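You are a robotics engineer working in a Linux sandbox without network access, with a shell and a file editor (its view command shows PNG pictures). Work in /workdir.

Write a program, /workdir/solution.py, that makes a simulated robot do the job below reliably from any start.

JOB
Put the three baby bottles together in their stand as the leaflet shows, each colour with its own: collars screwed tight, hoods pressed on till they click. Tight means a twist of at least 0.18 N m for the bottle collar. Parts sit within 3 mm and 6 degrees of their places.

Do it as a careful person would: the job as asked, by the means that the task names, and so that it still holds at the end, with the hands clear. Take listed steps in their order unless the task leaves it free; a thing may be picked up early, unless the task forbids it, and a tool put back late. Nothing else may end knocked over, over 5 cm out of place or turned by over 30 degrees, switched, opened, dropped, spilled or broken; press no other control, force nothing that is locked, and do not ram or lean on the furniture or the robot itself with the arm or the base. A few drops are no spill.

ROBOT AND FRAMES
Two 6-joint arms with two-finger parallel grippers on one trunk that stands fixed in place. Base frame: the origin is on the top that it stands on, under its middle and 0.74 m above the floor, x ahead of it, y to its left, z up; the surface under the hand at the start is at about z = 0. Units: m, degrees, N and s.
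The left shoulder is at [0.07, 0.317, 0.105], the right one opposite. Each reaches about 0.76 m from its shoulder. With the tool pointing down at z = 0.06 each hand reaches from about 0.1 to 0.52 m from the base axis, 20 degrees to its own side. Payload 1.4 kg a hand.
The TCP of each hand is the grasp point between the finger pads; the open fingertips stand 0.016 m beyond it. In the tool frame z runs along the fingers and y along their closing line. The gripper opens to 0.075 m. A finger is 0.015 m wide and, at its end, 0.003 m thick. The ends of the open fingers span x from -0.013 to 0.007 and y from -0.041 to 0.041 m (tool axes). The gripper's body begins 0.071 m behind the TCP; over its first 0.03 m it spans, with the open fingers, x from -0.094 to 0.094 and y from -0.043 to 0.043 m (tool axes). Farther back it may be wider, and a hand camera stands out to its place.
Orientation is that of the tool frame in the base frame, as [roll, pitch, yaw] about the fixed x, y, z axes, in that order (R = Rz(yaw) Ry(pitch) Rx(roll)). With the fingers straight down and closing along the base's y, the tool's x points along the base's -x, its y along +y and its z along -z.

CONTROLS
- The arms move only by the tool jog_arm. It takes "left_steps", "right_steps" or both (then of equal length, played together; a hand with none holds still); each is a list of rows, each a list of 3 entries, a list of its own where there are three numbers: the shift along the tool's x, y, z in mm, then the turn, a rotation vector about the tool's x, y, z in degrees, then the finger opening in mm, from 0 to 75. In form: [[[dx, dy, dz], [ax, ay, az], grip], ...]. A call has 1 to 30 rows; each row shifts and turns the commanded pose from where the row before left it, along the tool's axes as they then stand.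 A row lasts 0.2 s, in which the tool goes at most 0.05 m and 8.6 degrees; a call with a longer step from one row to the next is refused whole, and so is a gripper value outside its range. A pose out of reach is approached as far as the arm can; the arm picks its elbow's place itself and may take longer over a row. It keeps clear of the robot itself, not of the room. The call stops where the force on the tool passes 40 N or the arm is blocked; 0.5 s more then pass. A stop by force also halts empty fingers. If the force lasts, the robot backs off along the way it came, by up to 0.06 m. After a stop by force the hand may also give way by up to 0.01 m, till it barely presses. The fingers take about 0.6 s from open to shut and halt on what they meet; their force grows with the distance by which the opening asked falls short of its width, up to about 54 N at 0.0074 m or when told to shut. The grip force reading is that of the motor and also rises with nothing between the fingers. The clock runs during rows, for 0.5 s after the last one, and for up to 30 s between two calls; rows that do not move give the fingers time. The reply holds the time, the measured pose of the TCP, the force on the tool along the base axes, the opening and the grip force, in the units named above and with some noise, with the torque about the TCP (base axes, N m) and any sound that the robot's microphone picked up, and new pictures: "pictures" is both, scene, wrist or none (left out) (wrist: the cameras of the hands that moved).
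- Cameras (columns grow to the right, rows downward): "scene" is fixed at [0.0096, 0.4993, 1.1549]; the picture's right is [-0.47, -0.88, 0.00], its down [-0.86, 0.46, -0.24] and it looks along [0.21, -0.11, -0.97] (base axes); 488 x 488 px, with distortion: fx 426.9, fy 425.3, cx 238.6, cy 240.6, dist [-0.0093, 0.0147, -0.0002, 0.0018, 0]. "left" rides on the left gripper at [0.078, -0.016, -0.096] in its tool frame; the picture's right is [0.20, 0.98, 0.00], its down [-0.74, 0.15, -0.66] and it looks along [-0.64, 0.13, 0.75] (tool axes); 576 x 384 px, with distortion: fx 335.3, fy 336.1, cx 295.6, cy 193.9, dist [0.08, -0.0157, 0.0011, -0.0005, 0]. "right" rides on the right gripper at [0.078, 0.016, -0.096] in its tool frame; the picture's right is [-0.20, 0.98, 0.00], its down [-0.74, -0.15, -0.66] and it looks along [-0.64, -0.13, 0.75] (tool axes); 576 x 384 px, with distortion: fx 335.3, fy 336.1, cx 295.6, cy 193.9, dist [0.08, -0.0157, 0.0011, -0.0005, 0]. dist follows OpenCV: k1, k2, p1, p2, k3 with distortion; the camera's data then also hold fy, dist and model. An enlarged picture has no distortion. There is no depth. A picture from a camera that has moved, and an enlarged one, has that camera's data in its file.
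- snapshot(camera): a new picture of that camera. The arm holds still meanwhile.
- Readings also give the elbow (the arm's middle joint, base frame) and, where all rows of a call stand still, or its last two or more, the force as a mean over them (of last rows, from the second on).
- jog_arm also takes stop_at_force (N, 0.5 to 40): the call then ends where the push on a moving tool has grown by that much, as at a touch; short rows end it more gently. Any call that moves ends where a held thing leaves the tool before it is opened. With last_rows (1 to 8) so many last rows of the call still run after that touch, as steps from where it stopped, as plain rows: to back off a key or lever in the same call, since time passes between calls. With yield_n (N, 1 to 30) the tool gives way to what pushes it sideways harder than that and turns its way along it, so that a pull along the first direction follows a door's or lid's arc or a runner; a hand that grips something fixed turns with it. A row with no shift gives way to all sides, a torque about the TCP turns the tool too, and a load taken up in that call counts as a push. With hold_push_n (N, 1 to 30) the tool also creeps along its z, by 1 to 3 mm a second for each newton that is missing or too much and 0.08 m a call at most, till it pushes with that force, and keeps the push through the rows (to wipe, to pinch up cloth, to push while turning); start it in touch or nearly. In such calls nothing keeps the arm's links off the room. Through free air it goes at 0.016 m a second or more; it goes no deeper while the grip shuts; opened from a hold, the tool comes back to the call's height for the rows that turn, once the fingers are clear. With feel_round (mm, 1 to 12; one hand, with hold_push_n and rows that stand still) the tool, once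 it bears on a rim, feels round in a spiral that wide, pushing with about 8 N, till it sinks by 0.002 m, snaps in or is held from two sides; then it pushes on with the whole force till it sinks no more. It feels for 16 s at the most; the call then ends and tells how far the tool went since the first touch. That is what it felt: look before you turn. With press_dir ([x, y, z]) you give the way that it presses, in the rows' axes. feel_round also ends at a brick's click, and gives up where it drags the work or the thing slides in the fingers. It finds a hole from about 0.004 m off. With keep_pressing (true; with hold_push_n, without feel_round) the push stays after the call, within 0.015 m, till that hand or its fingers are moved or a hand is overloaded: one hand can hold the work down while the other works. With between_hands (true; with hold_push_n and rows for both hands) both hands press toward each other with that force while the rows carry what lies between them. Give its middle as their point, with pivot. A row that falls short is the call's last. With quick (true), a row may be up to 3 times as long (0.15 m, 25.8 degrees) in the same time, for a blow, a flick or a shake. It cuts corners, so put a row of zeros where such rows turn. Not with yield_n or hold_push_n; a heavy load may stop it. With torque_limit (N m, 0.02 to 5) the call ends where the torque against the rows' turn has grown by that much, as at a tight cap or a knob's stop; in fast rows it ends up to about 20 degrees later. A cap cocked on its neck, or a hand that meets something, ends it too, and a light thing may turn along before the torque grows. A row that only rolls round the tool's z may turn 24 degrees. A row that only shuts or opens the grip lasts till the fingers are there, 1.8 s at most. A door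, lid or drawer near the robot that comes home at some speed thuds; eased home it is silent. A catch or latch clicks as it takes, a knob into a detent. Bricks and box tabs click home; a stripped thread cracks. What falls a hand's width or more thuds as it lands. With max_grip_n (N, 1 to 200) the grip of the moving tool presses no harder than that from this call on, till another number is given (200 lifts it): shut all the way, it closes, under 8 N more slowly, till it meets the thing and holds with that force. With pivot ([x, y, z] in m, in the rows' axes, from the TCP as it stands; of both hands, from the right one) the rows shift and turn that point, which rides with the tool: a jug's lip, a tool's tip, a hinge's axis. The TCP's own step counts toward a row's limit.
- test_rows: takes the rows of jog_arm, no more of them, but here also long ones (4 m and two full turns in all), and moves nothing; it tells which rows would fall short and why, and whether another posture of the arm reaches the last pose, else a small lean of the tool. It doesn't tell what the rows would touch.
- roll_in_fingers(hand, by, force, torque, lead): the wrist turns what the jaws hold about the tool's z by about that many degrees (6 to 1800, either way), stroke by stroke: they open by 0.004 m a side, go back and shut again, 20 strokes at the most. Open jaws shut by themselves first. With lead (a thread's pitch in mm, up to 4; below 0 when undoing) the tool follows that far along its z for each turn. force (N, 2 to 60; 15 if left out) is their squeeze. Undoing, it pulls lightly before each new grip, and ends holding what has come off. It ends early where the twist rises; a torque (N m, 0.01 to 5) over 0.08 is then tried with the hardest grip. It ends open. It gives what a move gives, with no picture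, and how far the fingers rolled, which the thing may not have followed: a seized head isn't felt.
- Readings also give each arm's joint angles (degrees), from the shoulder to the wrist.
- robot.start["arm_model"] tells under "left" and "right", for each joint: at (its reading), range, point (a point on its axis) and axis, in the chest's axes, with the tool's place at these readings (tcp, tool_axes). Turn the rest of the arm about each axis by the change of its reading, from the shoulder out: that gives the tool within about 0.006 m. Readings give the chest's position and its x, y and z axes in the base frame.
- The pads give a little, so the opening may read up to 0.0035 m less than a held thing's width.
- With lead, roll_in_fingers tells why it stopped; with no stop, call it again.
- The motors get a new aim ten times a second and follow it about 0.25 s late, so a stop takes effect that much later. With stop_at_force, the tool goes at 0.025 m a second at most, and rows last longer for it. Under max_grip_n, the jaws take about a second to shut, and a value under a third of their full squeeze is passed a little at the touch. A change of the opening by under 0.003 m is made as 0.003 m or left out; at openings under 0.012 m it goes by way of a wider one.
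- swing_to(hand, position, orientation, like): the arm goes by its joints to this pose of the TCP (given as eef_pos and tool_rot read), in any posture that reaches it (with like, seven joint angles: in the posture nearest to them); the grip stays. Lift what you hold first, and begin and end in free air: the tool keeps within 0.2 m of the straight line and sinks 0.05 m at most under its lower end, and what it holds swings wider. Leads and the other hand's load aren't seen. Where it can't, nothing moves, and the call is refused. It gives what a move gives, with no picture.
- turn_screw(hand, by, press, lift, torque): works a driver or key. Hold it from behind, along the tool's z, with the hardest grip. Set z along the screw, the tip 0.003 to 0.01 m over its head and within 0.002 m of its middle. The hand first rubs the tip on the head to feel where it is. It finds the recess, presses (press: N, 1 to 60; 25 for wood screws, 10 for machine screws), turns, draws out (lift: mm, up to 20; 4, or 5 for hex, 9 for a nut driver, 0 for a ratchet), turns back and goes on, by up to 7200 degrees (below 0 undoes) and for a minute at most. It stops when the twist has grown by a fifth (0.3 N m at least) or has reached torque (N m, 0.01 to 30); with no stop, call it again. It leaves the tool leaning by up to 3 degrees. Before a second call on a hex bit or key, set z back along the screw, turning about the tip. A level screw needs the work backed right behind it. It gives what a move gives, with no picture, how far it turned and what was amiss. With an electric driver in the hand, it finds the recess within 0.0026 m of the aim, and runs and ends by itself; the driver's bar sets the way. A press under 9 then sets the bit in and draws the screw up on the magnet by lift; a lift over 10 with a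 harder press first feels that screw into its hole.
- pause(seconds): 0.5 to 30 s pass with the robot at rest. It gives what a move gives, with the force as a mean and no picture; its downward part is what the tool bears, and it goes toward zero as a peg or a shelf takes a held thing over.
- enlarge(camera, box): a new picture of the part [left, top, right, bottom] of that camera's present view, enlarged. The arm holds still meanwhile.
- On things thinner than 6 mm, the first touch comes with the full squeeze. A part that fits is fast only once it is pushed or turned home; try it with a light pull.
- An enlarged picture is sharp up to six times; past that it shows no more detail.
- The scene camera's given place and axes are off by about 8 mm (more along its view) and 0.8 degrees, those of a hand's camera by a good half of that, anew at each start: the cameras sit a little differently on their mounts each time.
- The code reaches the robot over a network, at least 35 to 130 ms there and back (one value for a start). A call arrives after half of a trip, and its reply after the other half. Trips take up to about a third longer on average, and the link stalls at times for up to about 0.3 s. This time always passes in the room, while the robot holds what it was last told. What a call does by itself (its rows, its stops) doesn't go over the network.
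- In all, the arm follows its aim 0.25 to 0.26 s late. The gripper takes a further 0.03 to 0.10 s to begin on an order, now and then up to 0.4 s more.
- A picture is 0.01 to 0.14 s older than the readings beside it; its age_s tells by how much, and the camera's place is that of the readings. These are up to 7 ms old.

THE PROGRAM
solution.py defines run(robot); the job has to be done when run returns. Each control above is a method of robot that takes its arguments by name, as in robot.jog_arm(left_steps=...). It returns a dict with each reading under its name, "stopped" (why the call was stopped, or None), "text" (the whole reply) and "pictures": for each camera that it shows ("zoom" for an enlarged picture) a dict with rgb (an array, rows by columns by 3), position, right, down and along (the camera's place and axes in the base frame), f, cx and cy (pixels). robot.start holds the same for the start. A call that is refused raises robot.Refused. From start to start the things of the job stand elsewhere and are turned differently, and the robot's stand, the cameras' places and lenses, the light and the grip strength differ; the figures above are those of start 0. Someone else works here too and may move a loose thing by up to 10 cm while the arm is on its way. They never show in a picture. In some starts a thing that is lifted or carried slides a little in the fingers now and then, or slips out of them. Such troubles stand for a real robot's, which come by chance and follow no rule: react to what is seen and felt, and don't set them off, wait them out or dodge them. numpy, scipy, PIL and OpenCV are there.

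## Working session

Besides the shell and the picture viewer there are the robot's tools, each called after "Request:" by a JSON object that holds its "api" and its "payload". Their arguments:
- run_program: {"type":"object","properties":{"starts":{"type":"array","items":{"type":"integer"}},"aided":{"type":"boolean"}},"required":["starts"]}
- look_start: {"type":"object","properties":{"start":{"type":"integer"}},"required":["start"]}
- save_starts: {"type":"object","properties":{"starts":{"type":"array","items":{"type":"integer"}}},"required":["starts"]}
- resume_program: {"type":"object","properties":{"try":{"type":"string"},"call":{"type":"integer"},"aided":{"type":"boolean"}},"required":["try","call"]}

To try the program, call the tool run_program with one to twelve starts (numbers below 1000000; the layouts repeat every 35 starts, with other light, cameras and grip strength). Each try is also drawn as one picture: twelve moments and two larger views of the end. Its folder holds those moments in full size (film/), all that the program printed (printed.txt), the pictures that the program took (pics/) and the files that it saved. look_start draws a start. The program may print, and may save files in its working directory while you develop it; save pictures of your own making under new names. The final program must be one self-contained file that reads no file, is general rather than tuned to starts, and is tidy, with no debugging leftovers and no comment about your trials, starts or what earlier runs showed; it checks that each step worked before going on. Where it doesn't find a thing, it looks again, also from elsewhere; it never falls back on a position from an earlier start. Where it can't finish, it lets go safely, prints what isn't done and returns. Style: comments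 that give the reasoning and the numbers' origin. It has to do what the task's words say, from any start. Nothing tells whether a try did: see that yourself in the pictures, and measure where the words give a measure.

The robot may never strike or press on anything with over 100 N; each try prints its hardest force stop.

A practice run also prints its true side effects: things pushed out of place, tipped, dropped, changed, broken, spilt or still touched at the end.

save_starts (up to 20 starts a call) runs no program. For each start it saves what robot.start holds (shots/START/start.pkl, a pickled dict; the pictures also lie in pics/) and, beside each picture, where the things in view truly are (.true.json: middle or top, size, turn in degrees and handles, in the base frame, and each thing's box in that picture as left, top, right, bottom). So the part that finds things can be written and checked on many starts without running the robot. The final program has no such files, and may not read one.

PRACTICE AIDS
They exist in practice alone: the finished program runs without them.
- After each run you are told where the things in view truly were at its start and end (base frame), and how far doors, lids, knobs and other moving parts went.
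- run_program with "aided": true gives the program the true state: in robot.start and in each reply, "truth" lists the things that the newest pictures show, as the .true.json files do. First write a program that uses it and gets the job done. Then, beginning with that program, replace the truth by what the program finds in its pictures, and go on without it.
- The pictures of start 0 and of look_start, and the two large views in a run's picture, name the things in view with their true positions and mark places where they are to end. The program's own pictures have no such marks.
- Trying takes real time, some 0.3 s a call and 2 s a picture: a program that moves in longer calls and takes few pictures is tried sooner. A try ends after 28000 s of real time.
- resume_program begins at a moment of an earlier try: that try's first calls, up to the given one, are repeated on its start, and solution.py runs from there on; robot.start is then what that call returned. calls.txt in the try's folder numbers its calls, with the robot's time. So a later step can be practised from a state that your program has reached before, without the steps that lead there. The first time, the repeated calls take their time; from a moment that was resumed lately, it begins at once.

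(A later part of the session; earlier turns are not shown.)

```bash
cd /workdir; cat src/60_job.py
```

```text
# ------------------------------------------------------------------------------ the job

# The leaflet's order. A stack is a ring and what stands in it.
PARTS = ("bottle", "vent", "teat", "collar", "hood")
PITCH, TIGHT = .003, .0975                          # the thread's pitch, and the tight collar's foot over the bottle's
BULB, PINCH = .0122, .0095                          # a teat's bulb, and the opening asked to hold it with some 10 N
ATTEMPTS = 24                                       # for each part in one round; a change of grip counts as one


def base_of(stack, kind):
    return stack[0] if kind == "bottle" else stack[:2][-1]


def seat_of(stack, kind):
    """Where the foot of a part belongs. The parts of a stack are tied in the filter, so the top
    one, which was seen last, tells as well as any."""
    return np.r_[stack[-1].place[:2], base_of(stack, kind).place[2] + HANDLING[kind].seat]


class Planner(Scout):
    """Chooses arms and grips."""

    def seating(self, arm, grip, stack):
        """The ease of putting a part in its seat with this grip, and the tool's axes for it."""
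        how, lean = HANDLING[grip.kind], lean_of(grip)
        if not how.leans[0] - 10 < lean < how.leans[1] + 10 or height_of(grip) < how.heights[0] - .03:
            return 0, None
        score, R = ease(arm, self.room(arm, stack), grip, (seat_of(stack, grip.kind) + how.drop * UP)[None],
                        UP[None], how.clear - how.drop)
        outside = max(how.leans[0] - lean, lean - how.leans[1], 0)
        liking = 1 - abs(abs(lean) - how.best) / 200 - .2 * (lean < 0) - outside / 25
        return score.max() * liking, R[0, score.argmax()]

    def relays(self, part, stack):
        """Poses on bare wood in which the part could be put down to be gripped anew, and how
        easily it would get to its seat from each."""
        long = part.kind in ("bottle", "vent")
        spots = np.array([np.r_[spot, 0] for spot in self.table.spots(.06 if long else .04)]).reshape(-1, 3)
        others = np.array([t.middle() for t in self.world.things if t is not part and not t.holder])
        reach = norm(spots[:, None] - list(BASE.values()), axis=-1).min(1)
        alone = norm(spots[:, None, :2] - others[:, :2], axis=-1).min(1) > .1
        spots = spots[(reach > .17) & (reach < .5) & (spots[:, 0] > .14) & (spots[:, 0] < self.leaflet[0] - .08)
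                      & (spots[:, 1] > self.wall + .2) & alone]
        if not len(spots):
            raise Trouble("no free place on the table")
        chosen = [spots[norm(spots - stack[0].place, axis=1).argmin()]]
        while len(chosen) < min(len(spots), 12):    # spread out, but near the stand for choice
            apart = norm(spots[:, None] - chosen, axis=-1).min(1)
            chosen.append(spots[np.argmax(apart / (.15 + norm(spots - stack[0].place, axis=1)) ** 2)])
        # On its side a part may roll. Let go at a tilt, it rights itself: this keeps within three
        # quarters of the angle at which its middle would be over its foot's edge. A vent can't
        # stand, and let go with its tube a little raised it drops onto its side.
        axes = tilted(LYING.get(part.kind, 90), 16)
        if part.kind == "vent":
            axes, ends = axes + tilted(105, 16), np.arange(32) % 16
        else:
            for tilt in range(0, {"bottle": 15, "hood": 45}.get(part.kind, 60), 15):
                axes += tilted(tilt, 12 if tilt else 1)
            ends = np.minimum(np.arange(len(axes)), 16)                 # the pose in which each comes to rest
        poses = [Thing(part.kind, part.colour, 0 * UP, axis) for axis in axes]
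        places = np.array(chosen)[:, None] - [pose.middle() * [1, 1, 0] + pose.lowest()[2] * UP for pose in poses]
        axes = np.broadcast_to(axes, places.shape)
        resting = [x[:, :ends.max() + 1].reshape(-1, 3) for x in (places, axes)]
        # From a pose that leads nowhere it is at least within easy reach for another change of grip.
        onward = .14 - .1 * norm(resting[0] - [.3, stack[0].place[1], 0], axis=1) + .02 * resting[1][:, 2]
        for arm in self.arms:
            for grip in (grip_on(part, lean) for lean in range(-65, 66, 10)):
                final = self.seating(arm, grip, stack)[0]
                if final > FEASIBLE:
                    score = ease(arm, self.room(arm, [part]), grip, *resting, LIFT)[0].max(1)
                    onward = np.maximum(onward, np.minimum(score, final))
        onward = onward.reshape(len(chosen), -1)[:, ends]
        onward *= np.interp(axes[..., 2], *(([-.25, 0], [.4, 1]) if long else ([0, .7, .97, 1], [.3, .5, .7, 1])))
        return places.reshape(-1, 3), axes.reshape(-1, 3), onward.ravel()

    def relay(self, arm, grip, part, relays):
        """The best of these poses for a grip: its worth, place, axis and the tool's axes."""
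        places, axes, onward = relays
        score, R = ease(arm, self.room(arm, [part]), grip, places, axes, LIFT)
        worth = np.minimum(score, onward[:, None] + .1 * score * onward[:, None]) * (score > FEASIBLE)
        i, j = np.unravel_index(worth.argmax(), worth.shape)
        return worth[i, j], places[i], axes[i], R[i, j]

    def choose_grip(self, part, stack):
        """The arm, grip and tool's axes that take the part to its seat, or else to a relay; None if none do."""
        picks = []
        for arm in self.arms:
            room = self.room(arm, [part])
            for rank, height in enumerate(HANDLING[part.kind].heights):
                for grip in (grip_on(part, lean, height) for lean in range(-145, 146, 5)):
                    score, R = ease(arm, room, grip, part.place[None], part.axis[None], LIFT)
                    if score.max() > FEASIBLE:
                        picks.append((score.max() * .8 ** rank, arm, grip, R[0, score.argmax()]))
        picks.sort(key=lambda pick: -pick[0])

        def both(first, second):
            return (min(first, second) + .1 * (first + second)) * (second > 0)

        finals = [self.seating(arm, grip, stack)[0] for _, arm, grip, _ in picks]
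        worths = [both(pick[0], final * (final > FEASIBLE + .05)) for pick, final in zip(picks, finals)]
        if picks and max(worths) < .5:
            relays, tried = self.relays(part, stack), set()
            for i, (score, arm, grip, _) in enumerate(picks):
                sort = arm, round(lean_of(grip) / 15), round(height_of(grip), 2)
                if sort not in tried and (len(tried) < 16 or max(worths) <= 0):
                    tried.add(sort)
                    worths[i] = max(worths[i], .6 * both(score, self.relay(arm, grip, part, relays)[0]))
        return picks[np.argmax(worths)][1:] if max(worths, default=0) > 0 else None

    def choose_push(self, part):
        """The arm, the tool's axes, and the start and end of a push with the shut fingertips that
        takes a part a few centimetres toward more room and easier reach. Pushes are drawn at random."""
        n = 4000
        way, heading, roll = about(2, CHANCE.uniform(0, 2 * np.pi, (3, n)))
        way, R = way[..., 0], heading @ about(1, np.pi - CHANCE.uniform(0, rad(50), n)) @ roll
        middle = np.r_[part.middle()[:2], max(part.lowest()[2], 0) + .012]
        starts = middle - CHANCE.uniform(.025, .08, (n, 1)) * way - R @ TIPS
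        ends = middle + .02 * way - R @ TIPS
        own = part_balls(part)
        tracks = own[:, :3] + np.array([0, .015, .03, .045])[:, None, None, None] * way[:, None]
        choices = []
        for arm in self.arms:
            room, rest, balls = self.room(arm), self.room(arm, [part]), hand_balls(arm.side, 0)
            q = inverse(arm.foot(), np.array([starts + LIFT * upward(R), starts, ends]), R)
            for i in np.nonzero((arm.leeway(q).min(0) > .08) & (abs(R[:, 2, 1]) < .5))[0][:300]:
                free = min(*room.gap_at(arm.foot(), q[:2, i], balls), *rest.gap_at(arm.foot(), q[2:, i], balls))
                gaps = rest.gap(tracks[:, i], own[:, 3])
                if free > .005 and gaps.min() > min(gaps[0], 0) - .002:
                    # The hands reach best about 0.33 m from their feet.
                    far = abs(norm(tracks[-1, i, 0] - list(BASE.values()), axis=1).min() - .33)
                    choices.append((gaps[-1] + min(free, .01) - .6 * far - .2 * norm(ends[i] - starts[i]),
                                    arm, R[i], starts[i], ends[i]))
        if not choices:
            raise Trouble(f"no grip on the {part}, and no way to push it")
        return max(choices, key=lambda choice: choice[0])[1:]

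    def choose_stroke(self, stack):
        """The arm and grip with the widest free swing round the collar: also the azimuths of its
        start and end, and one between them at which the hand can come down."""
        collar, choices = stack[-1], []
        places = stack[1].place + np.outer([HANDLING["collar"].seat, TIGHT], UP)
        for arm in self.arms:
            room = self.room(arm, stack)
            for lean in range(10, 45, 5):
                grip = grip_on(collar, lean)
                free = ease(arm, room, grip, places, np.array([UP, UP]), 0, OPEN)[0].min(0) > .35
                way_in = ease(arm, room, grip, places[:1], UP[None], LIFT, OPEN)[0][0]
                for i in np.nonzero(free & (way_in > FEASIBLE))[0]:
                    ahead, back = (min(np.cumprod(np.roll(free, -i)[:0:-1][::way]).sum(), 8) for way in (-1, 1))
                    choices.append((ahead + back + 4 * way_in[i] - lean / 10 + 2 * (arm is self.busy),
                                    arm, grip, AZIMUTHS[i] + rad(10) * np.array([ahead, 0, -back])))
        if not choices:
            raise Trouble(f"no room to turn the {collar}")
        return max(choices, key=lambda choice: choice[0])[1:]


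class Job(Planner):
    def __init__(self, robot):
        super().__init__(robot)
        self.fast = set()                           # collars that are tight and hoods that have clicked
        self.attempts = Counter()                   # by colour and stage
        self.serving = None                         # the colour that is being worked on

    # -------------------------------------------------------------------------- picking and placing

    def hover(self, arm, p, R, rise, extra=.02):
        """Go to `rise` above a pose, or somewhat higher if the arm reaches."""
        q = inverse(arm.foot(), p + np.linspace(rise, rise + extra, 5)[:, None] * upward(R), R)
        good = (arm.leeway(q) > .05) & (self.room(arm).gap_at(arm.foot(), np.nan_to_num(q), arm.balls()) > .005)
        if arm.leeway(q[:1]) < 0:
            raise Trouble(f"the {arm.side} arm does not reach")
        arm.goal = q[0]
        self.go(arm, q[np.nonzero(good)[0].max(initial=0)])

    def lift(self, arm, rise):
        """Rise by as much of this as the arm can."""
        p, R = arm.pose()
        lifts = np.arange(.005, rise + .001, .005)
        reached = np.cumprod(arm.leeway(inverse(arm.foot(), p + lifts[:, None] * upward(R), R)) > .015).sum()
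        if reached:
            arm.expect(arm.slide(p + lifts[reached - 1] * upward(R), R))
            arm.rebase()

    def lower(self, arm, p, R, step, force):
        """Go down to a pose, or to a touch; returns how far short that is. The joints' friction can
        feel like a touch, but only once."""
        for _ in range(2):
            through = arm.slide(p, R, step, stop_at_force=force)
            short = (arm.pose()[0] - p)[2]
            if short < (.004 if through else .002):
                break
            arm.expect(through or "row's line" in arm.halt)
        return short

    def holds(self, arm, grip):
        # The pads give by up to 3.5 mm. Empty jaws go to the opening asked and rest there with no force.
        return -.006 < arm.opening - width_of(grip) < .004 and arm.reading("gripper_force") > 2

    def pick(self, part, arm, grip, R):
        arm.grip, ground = width_of(grip) + SPARE, 0

        def pose():
            p, R_now = tool_for(grip, part.place, part.axis, R)
            # Of slanting jaws the lower one has to touch first: the upper one would roll the part out.
            p = p + .006 * R_now[2, 1] * R_now[:, 1]
            dig = max(part.lowest()[2] + .001 + lowest_finger(R_now, arm.grip), ground) - p[2]
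            # The fingertips reach 9 mm beyond the middle of the pads: any higher, they would miss the axis.
            if dig > .0095:
                raise Trouble(f"the fingers do not get down round the {part}")
            return p + max(dig, 0) * upward(R_now), R_now

        def check(may_be_dark):
            for _ in range(3):
                before = part.middle()
                if self.look(arm).get(part) == 0 and not may_be_dark or part not in self.world.things:
                    arm.goal = None
                    raise Trouble(f"the {part} is no longer where it was")
                if norm(part.middle() - before) < .005:
                    break

        self.hover(arm, *pose(), LIFT)
        check(False)
        p, R = pose()                               # the close look may have moved it toward something
        way = inverse(arm.foot(), p + np.linspace(0, LIFT, 4)[:, None] * upward(R), R)
        if self.room(arm, [part]).gap_at(arm.foot(), way, arm.balls()).min() < -.001:
            raise Trouble(f"no room for the hand round the {part}")
        arm.settle(p + (LIFT - .01) * upward(R), R, .002, 2)
        self.lower(arm, p, R, .012, 12)
        touched = bool(arm.halt)                    # the table or a board, whose friction would keep the jaws open
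        check(True)                                 # it now lies in the hand's shadow
        ground = (arm.pose()[0][2] + .001) * touched
        arm.settle(*pose(), .0012, 2)
        arm.set_grip(PINCH * (part.kind == "teat"), HANDLING[part.kind].force)
        if not self.holds(arm, grip):
            raise Trouble(f"the grip on the {part} failed at {1000 * arm.opening:.0f} mm")
        # The jaws have centred it and turned it square to themselves. A teat's bulb gives, and all of it with it.
        held, height = part.within(*arm.pose()), height_of(grip)
        axis = unit(held.axis * [1, 0, 1])
        dent = np.array([0, np.sqrt(np.clip(1 - arm.opening / BULB, .01, .3)), 0]) * (part.kind == "teat")
        arm.gripped = Thing(part.kind, part.colour, held.at(height) * [1, 0, 1] - height * axis, axis, dent)
        arm.load = part
        self.world.renew(part, arm.gripped, .002, rad(4), arm)
        if part.colour in COLOURS:                  # there is only one of it
            for twin in self.best(part.colour, part.kind):
                if twin is not part:
                    self.world.remove(twin)
        self.lift(arm, LIFT + .02)
        self.watch(arm)

    def watch(self, arm, stack=()):
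        """Look at the held part, which may have slid in the fingers, and at the stack below it. All
        pictures show the part alike and share their errors, so each starts from the grip as taken."""
< truncated lines 255-304 >
...ower(arm, start, R, .012, 8) < .005:
            arm.slide(end, R, .006, stop_at_force=8)
        self.world.dropped.add((part.colour, part.kind))
        self.world.lose(part)
        self.lift(arm, LIFT + .02)

    def put(self, arm, stack, R):
        """Lower the held part into its seat, steering by pictures that show both."""
        part, how = arm.load, HANDLING[arm.load.kind]

        def pose(rise):
            return tool_for(part, seat_of(stack, part.kind) + rise * UP, UP, R)

        def line_up(rise, within):
            for _ in range(4):
                self.watch(arm, stack)
                held = part.carried(*arm.pose())
                off = held.place - seat_of(stack, part.kind) - rise * UP
                if norm(off[:2]) < within and abs(off[2]) < .003 and angle_between(held.axis, UP) < rad(2):
                    break
                arm.settle(*pose(rise), .8 * within, 3)

        self.hover(arm, *pose(0), how.clear)
        line_up(how.clear, .0025)
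        for _ in range(3):
            arm.settle(*pose(how.entry + .004), .0015, 2)
            line_up(how.entry + .004, .001 if part.kind in ("collar", "hood", "teat") else .0014)
            short = self.lower(arm, *pose(how.drop), .004, 8) + min(how.drop, 0)
            if short < .004:
                return self.let_go(arm, seat_of(stack, part.kind), UP, max(how.clear, LIFT) + .015)
            self.world.shake(stack[1:] or stack, np.array([.001, .001, 0]) * (len(stack) > 1))
            self.lift(arm, how.entry + .006 - short)
        raise Trouble(f"the {part} does not go in")

    def sits(self, part, stack):
        """Whether the part is upright on the stack's axis at the height of its seat."""
        # A hood rests a little high till it is pressed.
        height, sunk = HANDLING[part.kind].seat + .002 * (part.kind == "hood"), .004 if part.kind == "hood" else .003
        if len(stack) > 1:
            self.world.shake(stack[1:], np.array([.0008, .0008, 0]))
        for attempt in range(4):
            shown = self.inspect(part) if attempt or not self.busy else self.look(self.busy)
            if part not in self.world.things:
                return False
            if shown.get(part) == 0 and attempt:
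                self.world.shake([part], .003, rad(8))
            elif shown.get(part):
                off = part.middle() - base_of(stack, part.kind).at(height + MIDDLE[part.kind])
                # The task allows 3 mm and 6 degrees; a single look has to show it well within that.
                misfit = max(norm(off[:2]) / .003, abs(off[2]) / sunk, angle_between(part.axis, UP) / rad(6))
                if misfit < (.65 if attempt == 0 else 1):
                    return True
                if attempt > 1:
                    break
        return False

    def add_part(self, stack):
        """Take the stack's next part one stage on: to its seat, or to where it can be gripped better."""
        kind = PARTS[len(stack) - 1]
        colour = {"vent": "blue", "teat": "beige"}.get(kind, stack[0].colour)
        attempts = self.attempts[stack[0].colour, len(stack)]

        def on_top():
            return next((t for t in self.best(colour, kind) if norm(t.place - seat_of(stack, kind)) < .035), None)

        def accept(part):
            if not part or not self.sits(part, stack):
                return False
            self.world.tie(part, base_of(stack, kind), HANDLING[kind].seat,
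                           [.001, .001, .003 if kind in ("collar", "hood") else .0004], rad(.7))
            part.seated = True
            stack.append(part)
            print(f"{part} placed")
            return True

        carried_over = self.busy and self.busy.load
        if not carried_over:
            if accept(on_top()):
                return
            part = on_top() or self.find(colour, kind, attempts)
            choice = self.choose_grip(part, stack)
            if not choice:                          # perched in its seat, or wedged against something
                return self.push_down(part, stack, [7]) if part is on_top() else self.nudge(part)
            self.pick(part, *choice)
        arm, part = self.busy, self.busy.load
        score, R = self.seating(arm, part, stack)
        # After trouble with a part in the hand, a new grip is tried every other time.
        if part.kind != kind or score < FEASIBLE or carried_over and attempts % 2 == 0:
            return self.set_down(arm, stack)
        arm.heard = ""
        self.put(arm, stack, R)
        if kind == "hood" and "snap" in arm.heard:
            self.fast.add(part)
        if not accept(part):
            raise Trouble(f"the {part} does not sit in its place")

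    # -------------------------------------------------------------------------- screwing and pressing

    def screw(self, stack):
        """Turn the collar on in strokes. The bottle spins freely in its ring and is held only by the
        friction under its foot, about 0.02 N m for each newton of push: so the push is the clutch."""
        bottle, collar = stack[1], stack[-1]
        arm, grip, (start, way_in, end) = self.choose_stroke(stack)

        def poses(a, b):
            R = about(2, np.linspace(a, b, int(abs(b - a) / rad(7)) + 2)[1:]) @ swing(grip.axis, UP)
            return collar.place - R @ grip.place, R

        def pose(a):
            return [x[-1] for x in poses(a, a)]

        def swing_round(a, b):
            arm.expect(arm.play(arm.motors_for(inverse(arm.foot(), *poses(a, b))), rest=1))

        arm.grip = OPEN
        self.hover(arm, *pose(way_in), LIFT, .01)
        self.look(arm)
        arm.expect(arm.slide(*pose(way_in), .012))
        azimuth, turned, since_down, stops = way_in, 0, 0, 0
        while True:
            swing_round(azimuth, start)
            azimuth = start
            self.world.shake([collar], np.array([0, 0, .001]))
            self.world.shake(stack[1:], np.array([.0005, .0005, 0]))
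            self.look(arm)
            # The collar comes down by 7 mm in all. One that jams high up is cocked on its thread.
            high = collar.place[2] - bottle.place[2] - TIGHT
            down = high < .0025
            since_down *= down
            if down and stops >= 2 or since_down > rad(900) or turned > rad(2200) or stops >= 5:
                break
            arm.settle(*pose(start), .0012, 2)
            arm.set_grip(0, 32)
            if not self.holds(arm, grip):
                raise Trouble(f"the grip on the {collar} failed")
            p, R = poses(start, end)
            p[:, 2] = arm.pose()[0][2] - np.linspace(0, PITCH * (start - end) / (2 * np.pi), len(p))
            q = np.array([arm.posture(), *inverse(arm.foot(), p, R)])
            pushing = arm.motors_for(q) + arm.yielding(q, PADS, 18 if since_down < rad(450) else 25)
            arm.play([(arm.aim + pushing[0]) / 2, pushing[0]], rest=1)
            through = arm.play(pushing[1:], rest=1, torque_limit=.25)
            stroke = max(-turn_of(arm.pose()[1] @ pose(start)[1].T)[2], 0)
            azimuth, turned, since_down = start - stroke, turned + stroke, since_down + stroke
            stops = stops + 1 if "torque" in arm.halt else 0
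            if through:
                arm.play([arm.motors_for(q[-1])], rest=0)
            arm.set_grip(OPEN)
        swing_round(azimuth, way_in)
        self.lift(arm, LIFT + .015)
        if not (down and stops >= 2):
            raise Trouble(f"the {collar} does not get tight")
        self.fast.add(collar)
        print(f"{collar} tight")

    def push_down(self, part, stack, forces):
        """Press on a part's top with shut fingertips, so that no hard grip has to carry the push.
        The forces are tried in turn till it clicks."""
        top, choices = BULK[part.kind][-1][2] / 1000, []
        for arm in self.arms:
            room = self.room(arm, [*stack, part])
            for lean in range(15, 50, 5):
                grip = grip_on(part, lean, top, TIPS)
                score, R = ease(arm, room, grip, (part.at(top) - top * UP)[None], UP[None], .015, 0)
                choices.append((score.max() - lean / 200 + .2 * (arm is self.busy), arm, R[0, score.argmax()]))
        _, arm, R = max(choices, key=lambda choice: choice[0])
        self.hover(arm, part.at(top) - R @ TIPS, R, .015, .01)
        self.look(arm)
        arm.set_grip(0, 10)
        p = part.at(top) - R @ TIPS
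        arm.settle(p + .004 * UP, R, .001, 3)
        arm.heard = ""
        arm.slide(p - .001 * UP, R, .004)
        for force in forces:
            q = inverse(arm.foot(), np.r_[p[:2], arm.pose()[0][2]], R)
            through = arm.play([arm.motors_for(q) + arm.yielding(q, TIPS, force)], rest=3)
            if "snap" in arm.heard or not through:
                break
        arm.play([arm.motors_for(q)], rest=0)
        if "snap" in arm.heard:
            self.fast.add(part)
        self.lift(arm, .025)
        arm.set_grip(OPEN)
        if part in self.world.things:
            self.world.shake([part], np.array([.0005, .0005, .002]), 0 if part.seated else rad(6))

    def press(self, stack):
        hood = stack[-1]
        self.push_down(hood, stack, (7, 13, 19, 25, 30, 34))        # push fits take 5 to about 25 N
        if hood not in self.fast:
            raise Trouble(f"the {hood} did not click")
        print(f"{hood} clicked")

    # -------------------------------------------------------------------------- the whole

    def recover(self, trouble):
        """After any trouble: note a lost part, open an empty hand and get it out of the thick."""
        print(f"trouble: {trouble}")
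        for arm in self.arms:
            arm.shunned += [] if arm.goal is None else [arm.goal]
            arm.goal = None
        arm = self.busy
        if not arm:
            return
        # The guard would refuse the same grip again. Seats can't be moved, so the way to them is not barred.
        if arm.halt == "out of reach" and not arm.load:
            arm.barred.append(arm.posture())
        arm.play([arm.motors])
        if arm.load and not self.holds(arm, arm.gripped):
            part = arm.load
            self.world.dropped.add((part.colour, part.kind))
            seat = seat_of(self.stacks[self.serving], part.kind)
            if norm((part.carried(*arm.pose()).place - seat)[:2]) < .015:
                self.release(arm, seat, UP)         # it may have fallen into its place
            else:
                self.world.lose(part)
                arm.load = None
        if not arm.load and arm.grip <= PINCH:
            arm.set_grip(min(arm.opening + SPARE, OPEN))
        if self.room(arm).gap_at(arm.foot(), arm.posture()[None], arm.balls()) < .02:
            self.back_out(arm)

    def back_out(self, arm):
        """Rise out of the thick. If the robot's guard or a joint's end bars the straight way up, rise
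        in small steps that lean at random, and come no nearer to anything."""
        goal = arm.pose()[0][2] + LIFT - .01
        with suppress(Trouble):
            self.lift(arm, LIFT)
        for _ in range(12):
            (p, R), room = arm.pose(), self.room(arm)
            if p[2] > goal:
                return
            places = p + CHANCE.normal([0, 0, .012], [.005, .005, .003], (100, 3))
            q = inverse(arm.foot(), places, turn(CHANCE.normal(0, rad(4), (100, 3))) @ R)
            q = np.array([arm.posture(), *q[arm.leeway(q) > .015]])
            gaps = room.gap_at(arm.foot(), q, arm.balls())
            steps = q[1:][gaps[1:] > min(gaps[0], .01) - .001]
            if not len(steps):
                return
            with suppress(Trouble):
                arm.follow(steps[:1])

    def stage(self, stack):
        """From 1 for the bare ring to 6; a half less while the collar or the hood is loose."""
        return len(stack) - .5 * (stack[-1].kind in ("collar", "hood") and stack[-1] not in self.fast)

    def open_steps(self):
        """The stage, the attempts so far and the colour of each stack that can still be worked on."""
        steps = []
        for colour, stack in self.stacks.items():
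            top = stack[-1]
            if top.credit < 0 and top.kind not in ("ring", "collar") and top not in self.fast:
                stack.pop()                         # missed in several pictures: it is checked anew
                top.seated, top.credit = False, 1.9 * SURE
            stage = self.stage(stack)
            if stage < 6 and self.attempts[colour, stage] < ATTEMPTS:
                steps.append((stage, self.attempts[colour, stage], colour))
        return steps

    def assemble(self):
        """Do each of the leaflet's steps for all three bottles before the next. Only a part that
        has used up its attempts is passed over."""
        self.attempts.clear()
        for arm in self.arms:
            arm.barred.clear()
        while True:
            steps = self.open_steps()
            if self.busy and self.busy.load:        # the part in the hand comes first
                steps = [step for step in steps if step[2] == self.serving]
                if not steps:
                    self.empty_hand()
                    continue
            if not steps:
                return
            stage, _, self.serving = min(steps)
            try:
                {4.5: self.screw, 5.5: self.press}.get(stage, self.add_part)(self.stacks[self.serving])
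            except Trouble as trouble:
                self.recover(trouble)
            self.attempts[self.serving, stage] += 1
            for arm in self.arms:
                arm.goal = None

    def empty_hand(self):
        """Put down a part that can't be fitted; as a last resort, on whatever is below it."""
        arm = self.busy
        for _ in range(3):
            try:
                if arm.load:
                    self.set_down(arm, self.stacks[self.serving])
            except Trouble as trouble:
                self.recover(trouble)
        if arm.load:
            p, R = arm.pose()
            with suppress(Trouble):
                self.lower(arm, p - arm.load.carried(p, R).lowest()[2] * UP, R, .01, 6)
            down = arm.load.carried(*arm.pose())
            with suppress(Trouble):
                self.let_go(arm, down.place, down.axis, LIFT)

    def report(self):
        for colour in COLOURS:
            stage = self.stage(self.stacks[colour]) if self.stacks else 1
            step = {4.5: "tightening the collar", 5.5: "pressing the hood on"}.get(stage)
            print(f"{colour} bottle done" if stage == 6 else
                  f"not done: the {colour} bottle, from {step or 'fitting the ' + PARTS[int(stage) - 1]} on")


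def run(robot):
    job = Job(robot)
    try:
        job.survey()
        for _ in range(2):                          # what was in the way in one round may be gone in the next
            job.assemble()
    except Trouble as trouble:
        job.recover(trouble)
    with suppress(Trouble):
        job.park()
    job.report()
```

```bash
cd /workdir; sed -n 250,308p src/60_job.py; cat src/47_hold.py src/50_job.py
```

```text
        self.watch(arm)

    def watch(self, arm, stack=()):
        """Look at the held part, which may have slid in the fingers, and at the stack below it. All
        pictures show the part alike and share their errors, so each starts from the grip as taken."""
        part = arm.load
        for shift, tilt in ((.0015, 4), (.006, 12)):
            if not self.holds(arm, arm.gripped):
                raise Trouble(f"the {part} has slipped")
            self.world.renew(part, arm.gripped, np.array([shift, .0007, shift]), rad(tilt), arm)
            shown = self.look(arm)
            if shown.get(part) != 0:
                break
        if tilt > 4 and (shown.get(part) or 0) > .7:
            arm.gripped = copy(part)
        if stack and shown.get(part) == 0:
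            raise Trouble(f"the {part} does not lie in the fingers as it did")
        if stack and stack[-1].credit < 0 and not shown.get(stack[-1]):
            raise Trouble(f"the {stack[-1]} is no longer where it was")

    def release(self, arm, place, axis):
        """The held part is expected to come to rest like this."""
        part, arm.load = arm.load, None
        self.world.renew(part, Thing(part.kind, part.colour, place, axis), .003, rad(6))
        part.credit, part.best, part.sense = 1.9 * SURE, 0, .15

    def let_go(self, arm, place, axis, rise):
        self.release(arm, place, axis)
        arm.set_grip(width_of(arm.gripped) + SPARE)
        self.lift(arm, rise)

    def set_down(self, arm, stack):
        part = arm.load
        worth, place, axis, R = self.relay(arm, part, part, self.relays(part, stack))
        if worth <= 0:
            raise Trouble(f"no place to put the {part} down")
        self.hover(arm, *tool_for(part, place, axis, R), LIFT)
        self.watch(arm)
        p, R = tool_for(part, place, axis, R)
        p[2] = max(p[2], lowest_finger(R, arm.opening + SPARE) + .002)
        arm.settle(p + .012 * UP, R, .0015, 3)
        self.lower(arm, p - .0015 * UP, R, .004, 6)
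        down = part.carried(*arm.pose())
        if axis[2] < .9:
            self.world.dropped.add((part.colour, part.kind))
        if axis[2] > .5:
            down.place[2], down.axis = down.lowest()[2], UP
        self.let_go(arm, down.place, down.axis, LIFT + .02)
        self.look(arm)

    def nudge(self, part):
        arm, R, start, end = self.choose_push(part)
        arm.set_grip(0, 10)
        self.hover(arm, start, R, LIFT)
        if self.lower(arm, start, R, .012, 8) < .005:
            arm.slide(end, R, .006, stop_at_force=8)
        self.world.dropped.add((part.colour, part.kind))
        self.world.lose(part)
        self.lift(arm, LIFT + .02)


# ------------------------------------------------------------------------------ ways to hold a part
# A grip is the part's pose in tool axes. The jaws close across its axis, which passes between the
# pads at `height` and is leant against the tool by some angle: at 0 the tool comes straight from
# above, at positive leans its camera hangs low beside the part and sees it from the side.

Handling = namedtuple("Handling", "heights force leans best seat clear entry drop")
# heights: where it may be gripped (m); the first is the place from which it is put in its seat.
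# force: of the grip (N), gentle on rubber and thin plastic.
# leans, best: the leans (degrees) at which the part is put in its seat, and the one preferred.
# seat: its foot's height over the ring's or bottle's. Over that seat: the height at which it clears
# what stands there, at which it enters its close fit, and at which it is let go (below 0: pushed).
# The fingertips stand up to 9 mm below a vent's flange, so it is let go before they meet the
# bottle's mouth, and its cone guides it in.
HANDLING = {"bottle": Handling((.068, .045, .016), 20, (10, 60), 18, .001, .036, .022, -.002),
            "vent": Handling((.075, .036), 15, (-70, 70), 35, .0405, .078, .014, .01),
            "teat": Handling((.031,), 12, (10, 50), 25, .1195, .018, .004, 0),
            "collar": Handling((.0135, .005), 30, (10, 45), 25, .1045, .059, .0175, -.002),
            "hood": Handling((.028,), 20, (10, 50), 25, .118, .046, .007, -.003)}
PADS = np.array([-.002, 0, .007])                   # the middle of the fingers' flat ends
TIPS = np.array([.005, 0, .016])                    # their leading edge
SPARE = .017                                        # the jaws open this much wider than the part
LIFT = .05                                          # parts are neared and lifted over this height
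AZIMUTHS = rad(np.arange(0, 360, 10))
FEASIBLE = .15                                      # see `ease`: 1.5 degrees of joint, 2 mm of space


def grip_on(part, lean, height=None, pads=PADS):
    axis = about(1, rad(lean)) @ -UP
    return Thing(part.kind, part.colour, pads - (height or HANDLING[part.kind].heights[0]) * axis, axis)


def lean_of(grip):
    return deg(np.arctan2(-grip.axis[0], -grip.axis[2]))


def height_of(grip):
    return (PADS - grip.place) @ grip.axis


def width_of(grip):
    bulk = BULK[grip.kind]
    return 2 * next((r for r, _, top in bulk if 1000 * height_of(grip) < top), bulk[-1][0]) / 1000


def lowest_finger(R, opening):
    """How far the fingers reach below the TCP."""
    balls = FINGER_BALLS + [0, opening / 2, 0, 0]
    return (balls[:, 3] + abs(R[..., 2, 1:2]) * balls[:, 1] - R[..., 2, ::2] @ balls[:, :3:2].T).max(-1)


def tool_for(grip, place, axis, R):
    """The tool's pose, turned as little from R as may be, that has the gripped part at this pose."""
    R = swing(R @ grip.axis, axis) @ R
    return place - R @ grip.place, R


def upward(R):
    """The nearest way to straight up that leaves a part midway between open jaws."""
    return unit(UP - R[..., 1] * R[..., 2:, 1])


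def ease(arm, room, grip, places, axes, rise, opening=None):
    """How easily the hand has this grip on a part at these poses, and `rise` above them, for each
    turn round the part's axis: 1 with 10 degrees of each joint and 15 mm of space to spare, 0 with
    none. Returns that and the tool's axes."""
    R = frame(axes)[:, None] @ about(2, AZIMUTHS) @ swing(grip.axis, UP)
    p = places[:, None] - R @ grip.place
    postures = [inverse(arm.foot(), p + lift * upward(R), R) for lift in (0, rise)]
    score = np.minimum(*map(arm.leeway, postures)) / rad(10)
    score = np.minimum(score, (.6 - abs(R[..., 2, 1])) / .15)       # jaws within 35 degrees of level
    opening = width_of(grip) + SPARE if opening is None else opening
    shut = hand_balls(arm.side, width_of(grip))[:2 * len(FINGER_BALLS)]      # nothing else may come between
    # Where the fingers would reach below the part they can grip it up to 5 mm higher.
    bottoms = np.array([[Thing(grip.kind, None, *pose).lowest()[2]] for pose in zip(places, axes)])
    score = np.minimum(score, (p[..., 2] - lowest_finger(R, opening) - bottoms + .006) / .006)
    hands = np.r_[hand_balls(arm.side, opening), shut], hand_balls(arm.side, opening, grip if rise > .02 else None)
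    for q, balls in zip(postures, hands):
        possible = score > FEASIBLE
        if possible.any():
            gaps = room.gap_at(arm.foot(), q[possible], balls)
            score[possible] = np.minimum(score[possible], gaps / .015)
    for q in arm.shunned:
        halved = np.minimum(score, (np.minimum(score, 1) + FEASIBLE) / 2)
        score = np.where(norm(postures[1] - q, axis=-1) < .4, halved, score)
    for q in arm.barred:
        score = np.where((norm(postures - q, axis=-1) < .3).any(0), 0, score)
    # Among easy ones, the roomier is taken, with level jaws, a straight wrist and an elbow not quite folded.
    elbow, wrist = np.nan_to_num(postures[0][..., 2]), np.nan_to_num(postures[0][..., 4])
    folded = ramp(elbow, rad(130), rad(150))
    liking = .05 * np.minimum(score, 2) - .3 * abs(R[..., 2, 1]) - .1 * abs(wrist) - .2 * folded
    return np.clip(score, 0, 1) * (1 + liking), R


def lookouts(arm):
    """Postures, drawn at random, in which the camera looks down past raised fingers."""
    q = CHANCE.uniform(rad([-110, -35, 50, 25, -55, -110]), rad([110, 55, 135, 82, 55, 110]), (60000, 6))
    p, R = forward(arm.foot(), q)
    eye, looking = p + R @ arm.mount[0], R @ arm.mount[1][:, 2]
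    return q[(looking[:, 2] < -.45) & (p[:, 2] > .16) & (eye[:, 2] > .19) & (eye[:, 2] < .38)][:2500]


# ------------------------------------------------------------------------------ looking about

class Scout:
    """Moves the arms through the room and keeps the picture of it up to date."""

    def __init__(self, robot):
        self.arms = [Arm(robot, side) for side in SIDES]
        self.world, self.table = World(self.arms), Table()
        self.lookouts = {arm: lookouts(arm) for arm in self.arms}
        self.open_view = {arm: View(arm, robot.start["pictures"][arm.side]) for arm in self.arms}
        self.busy, self.eyes, self.stacks = None, [], {}
        # Till the survey knows better, a standing bottle may be anywhere and the walls are near.
        self.pegs, self.leaflet, self.wall, self.floor = [], (.45, -1, 1), -.6, .125
        self.area = np.stack(np.meshgrid(np.arange(.02, .64, .04), np.arange(-.84, .9, .04), [.02]), -1).reshape(-1, 3)

    def room(self, arm, but=()):
        """The room as this arm finds it, with the other one parked."""
        other = self.arms[arm is self.arms[0]]
        (joints, axes, _), tip = chain(other.foot(), PARKED[other.side]), forward(other.foot(), PARKED[other.side])[0]
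        rods = [(0 * UP, UP, .045), (0 * UP, .14 * UP, .07), (joints[4], tip, .1)]      # the camera's mast; that hand
        for base in BASE.values():                  # each arm's post, and its foot plate with the guard's margin
            rods += [(base, base + .1 * UP, LINK), (base - [0, .1, 0], base + [0, .1, 0], .05)]
        rods += [(joints[1] - .055 * axes[1], joints[1] + .055 * axes[1], .05)]
        rods += [(a, b, .055) for a, b in zip(joints[1:4], joints[2:5])]
        things = [t for t in self.world.things if not t.holder and t not in but]
        return Room(things, self.pegs, rods, self.leaflet, self.wall, self.floor)

    def park(self):
        if self.busy:
            self.busy.follow(route(self.busy, PARKED[self.busy.side], self.room(self.busy)))
        self.busy = None

    def go(self, arm, q):
        if arm is not self.busy:
            self.park()
        self.busy = arm
        arm.follow(route(arm, q, self.room(arm)))

    def look(self, arm):
        covered = [part for stack in self.stacks.values() for part in stack[2:-1]]
        return self.world.study(arm.snapshot().developed(), covered)

    def face(self, arms, points, need, thing=None):
        """Bring a camera to where it shows the most of the points, each counted by its need, and from
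        another side than the last looks. Returns that arm; the need of what it shows is cut."""
        choices = []
        for arm in arms:
            q, view, room = self.lookouts[arm], self.open_view[arm], self.room(arm, [thing])
            (p, R), (place, axes) = forward(arm.foot(), q), arm.camera()
            eyes = p + R @ place
            rays = np.float32(points[need > .01]) - np.float32(eyes[:, None])
            local = rays @ np.float32(R @ axes)
            clearing = cv2.distanceTransform(np.uint8(~view.finger_mask()), cv2.DIST_L2, 0)
            shows = ramp(sample(clearing, view.pixel(local)) * local[..., 2] / view.f, .012, .05 if thing else .035)
            shows *= ramp(-norm(rays, axis=-1), -.55, -.15 if thing else -.3)
            gain = shows @ need[need > .01] / (1 + .08 * norm(q - arm.posture(), axis=1))
            gain *= 1 if arm is self.busy else .6   # changing arms takes a while
            for eye in self.eyes[-8:]:
                gain *= .3 + .7 * ramp(norm(eyes - eye, axis=1), .03, .14)
            if thing:                               # neither end on nor grazing
                slant = deg(np.arccos(abs(unit(rays[:, 0]) @ thing.axis)))
                gain *= ramp(slant, 5, 35) * ramp(-unit(rays[:, 0])[:, 2], .2, .6)
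            best = np.argsort(-gain * (arm.leeway(q) > .03))[:400]
            best = best[room.gap_at(arm.foot(), q[best], hand_balls(arm.side, OPEN)) > .03]
            if thing and len(best):
                sight = eyes[best, None] + rays[best] * np.linspace(.3, .92, 12)[:, None]
                gain[best] *= .3 + .7 * ramp(room.gap(sight, 0), .005, .025)
            choices += [(gain[i], arm, q[i], eyes[i], shows[i]) for i in best]
        for _, arm, q, eye, shows in sorted(choices, key=lambda choice: -choice[0])[:1]:
            self.eyes.append(eye)
            arm.grip = OPEN
            self.go(arm, q)
            need[need > .01] *= 1 - .6 * shows
            return arm
        raise Trouble("no place to look from")

    def inspect(self, thing, arm=None):
        arm = arm or min(self.arms, key=lambda a: norm(thing.place - a.foot()) - .08 * (a is self.busy))
        return self.look(self.face([arm], thing.middle()[None], np.ones(1), thing))

    def best(self, colour, kind):
        """The loose things of a sort, the surest first."""
        things = [t for t in self.world.things if (t.colour, t.kind) == (colour, kind) and not t.seated]
        return sorted(things, key=lambda t: -min(t.credit, 1.3 * SURE) - t.best)

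    def survey(self):
        """Calibrate both arms, and find the stand, the parts and what else is in the way."""
        for arm in self.arms:
            # The wrist is near the end of its range, so the hand leans outward as it rises.
            (p, R), pitch_axis = arm.pose(), chain(0, arm.posture())[1][1]
            arm.slide(p + (.2 - p[2]) * UP, turn(rad(-22) * pitch_axis) @ R, .03)
            arm.follow([PARKED[arm.side]])
        views, (x, y, _) = [], self.area.T
        for arm in self.arms:
            need, own = 1. * (x > .15) * (x < .52) * (abs(y - arm.foot()[1] / 3) < .33), []
            while len(own) < 6:
                own.append(self.face([arm], self.area, need).snapshot())
            arm.wood = wood_tint(own)
            self.world.learn_mount(own)
            for view in own:
                self.world.study(view.developed())
            views += own

        def sweep(need, enough, most):
            for _ in range(most):
                if enough():
                    break
                doubtful = [t.middle() for t in self.world.things if t.credit < SURE]
                points, needs = np.array([*self.area, *doubtful]), np.r_[need, [6] * len(doubtful)]
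                arm = self.face(self.arms, points, needs)
                views.append(arm.snapshot())
                self.world.study(views[-1].developed())
                need[:] = np.maximum(needs[:len(need)], .02 * (need > 0))

        rings = {(colour, "ring") for colour in COLOURS}
        sweep(1. * (x > .15) * (abs(y) < .45), lambda: not rings & self.world.missing(), 20)
        if rings & self.world.missing():
            raise Trouble("the stand was not found")
        self.stacks = {colour: self.best(colour, "ring")[:1] for colour in COLOURS}
        for ring, in self.stacks.values():
            ring.seated = True
        # The boards lie on either side of the stand, the leaflet behind it, a wall beyond the right board.
        middle = np.mean([ring.place[1] for ring, in self.stacks.values()])
        self.wall, self.leaflet = min(middle - .75, -.6), (.45, middle - .31, middle + .31)
        self.area = self.area[abs(y - middle - .02) < .58]
        need = 1. * (norm(self.area[:, None] - list(BASE.values()), axis=-1).min(1) > .09)
        sweep(need, lambda: (need > .45).mean() < .04 and not self.world.missing(), 45)
        for view in views:
            self.table.add(view.developed())
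        self.leaflet = self.world.leaflet = self.table.leaflet(middle)
        self.world.weed()
        sweep(need, lambda: not self.world.missing(), 15)
        self.pegs, self.floor = self.table.pegs(self.world.things, self.leaflet), BOARD
        for thing in [t for t in self.world.things if t.credit <= SURE and not t.seated]:
            if (thing.colour, thing.kind) not in self.world.missing():
                self.world.remove(thing)

    def find(self, colour, kind, skip=0):
        """A loose part of this sort, just seen from near by. One that is gone is sought where it
        was first, and then all over the table."""
        need = np.full(len(self.area), .05)
        for _ in range(30):
            parts = self.best(colour, kind)
            if not parts:
                for place in self.world.last_seen.pop((colour, kind), []):
                    need += np.exp(-norm(self.area[:, :2] - place[:2], axis=1) ** 2 / .12 ** 2)
                need /= need.max()
                self.look(self.face(self.arms, self.area, need))
                continue
            part = parts[skip % len(parts)]
            score = self.inspect(part).get(part)
            if score is None:
                part.credit -= .15
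            unsure = self.world.two_faced(part) and part.sense < (.15 if kind == "bottle" else .08)
            if score and part in self.world.things and part.credit > SURE and not unsure:
                return part
        raise Trouble(f"no {colour} {kind} found")
```

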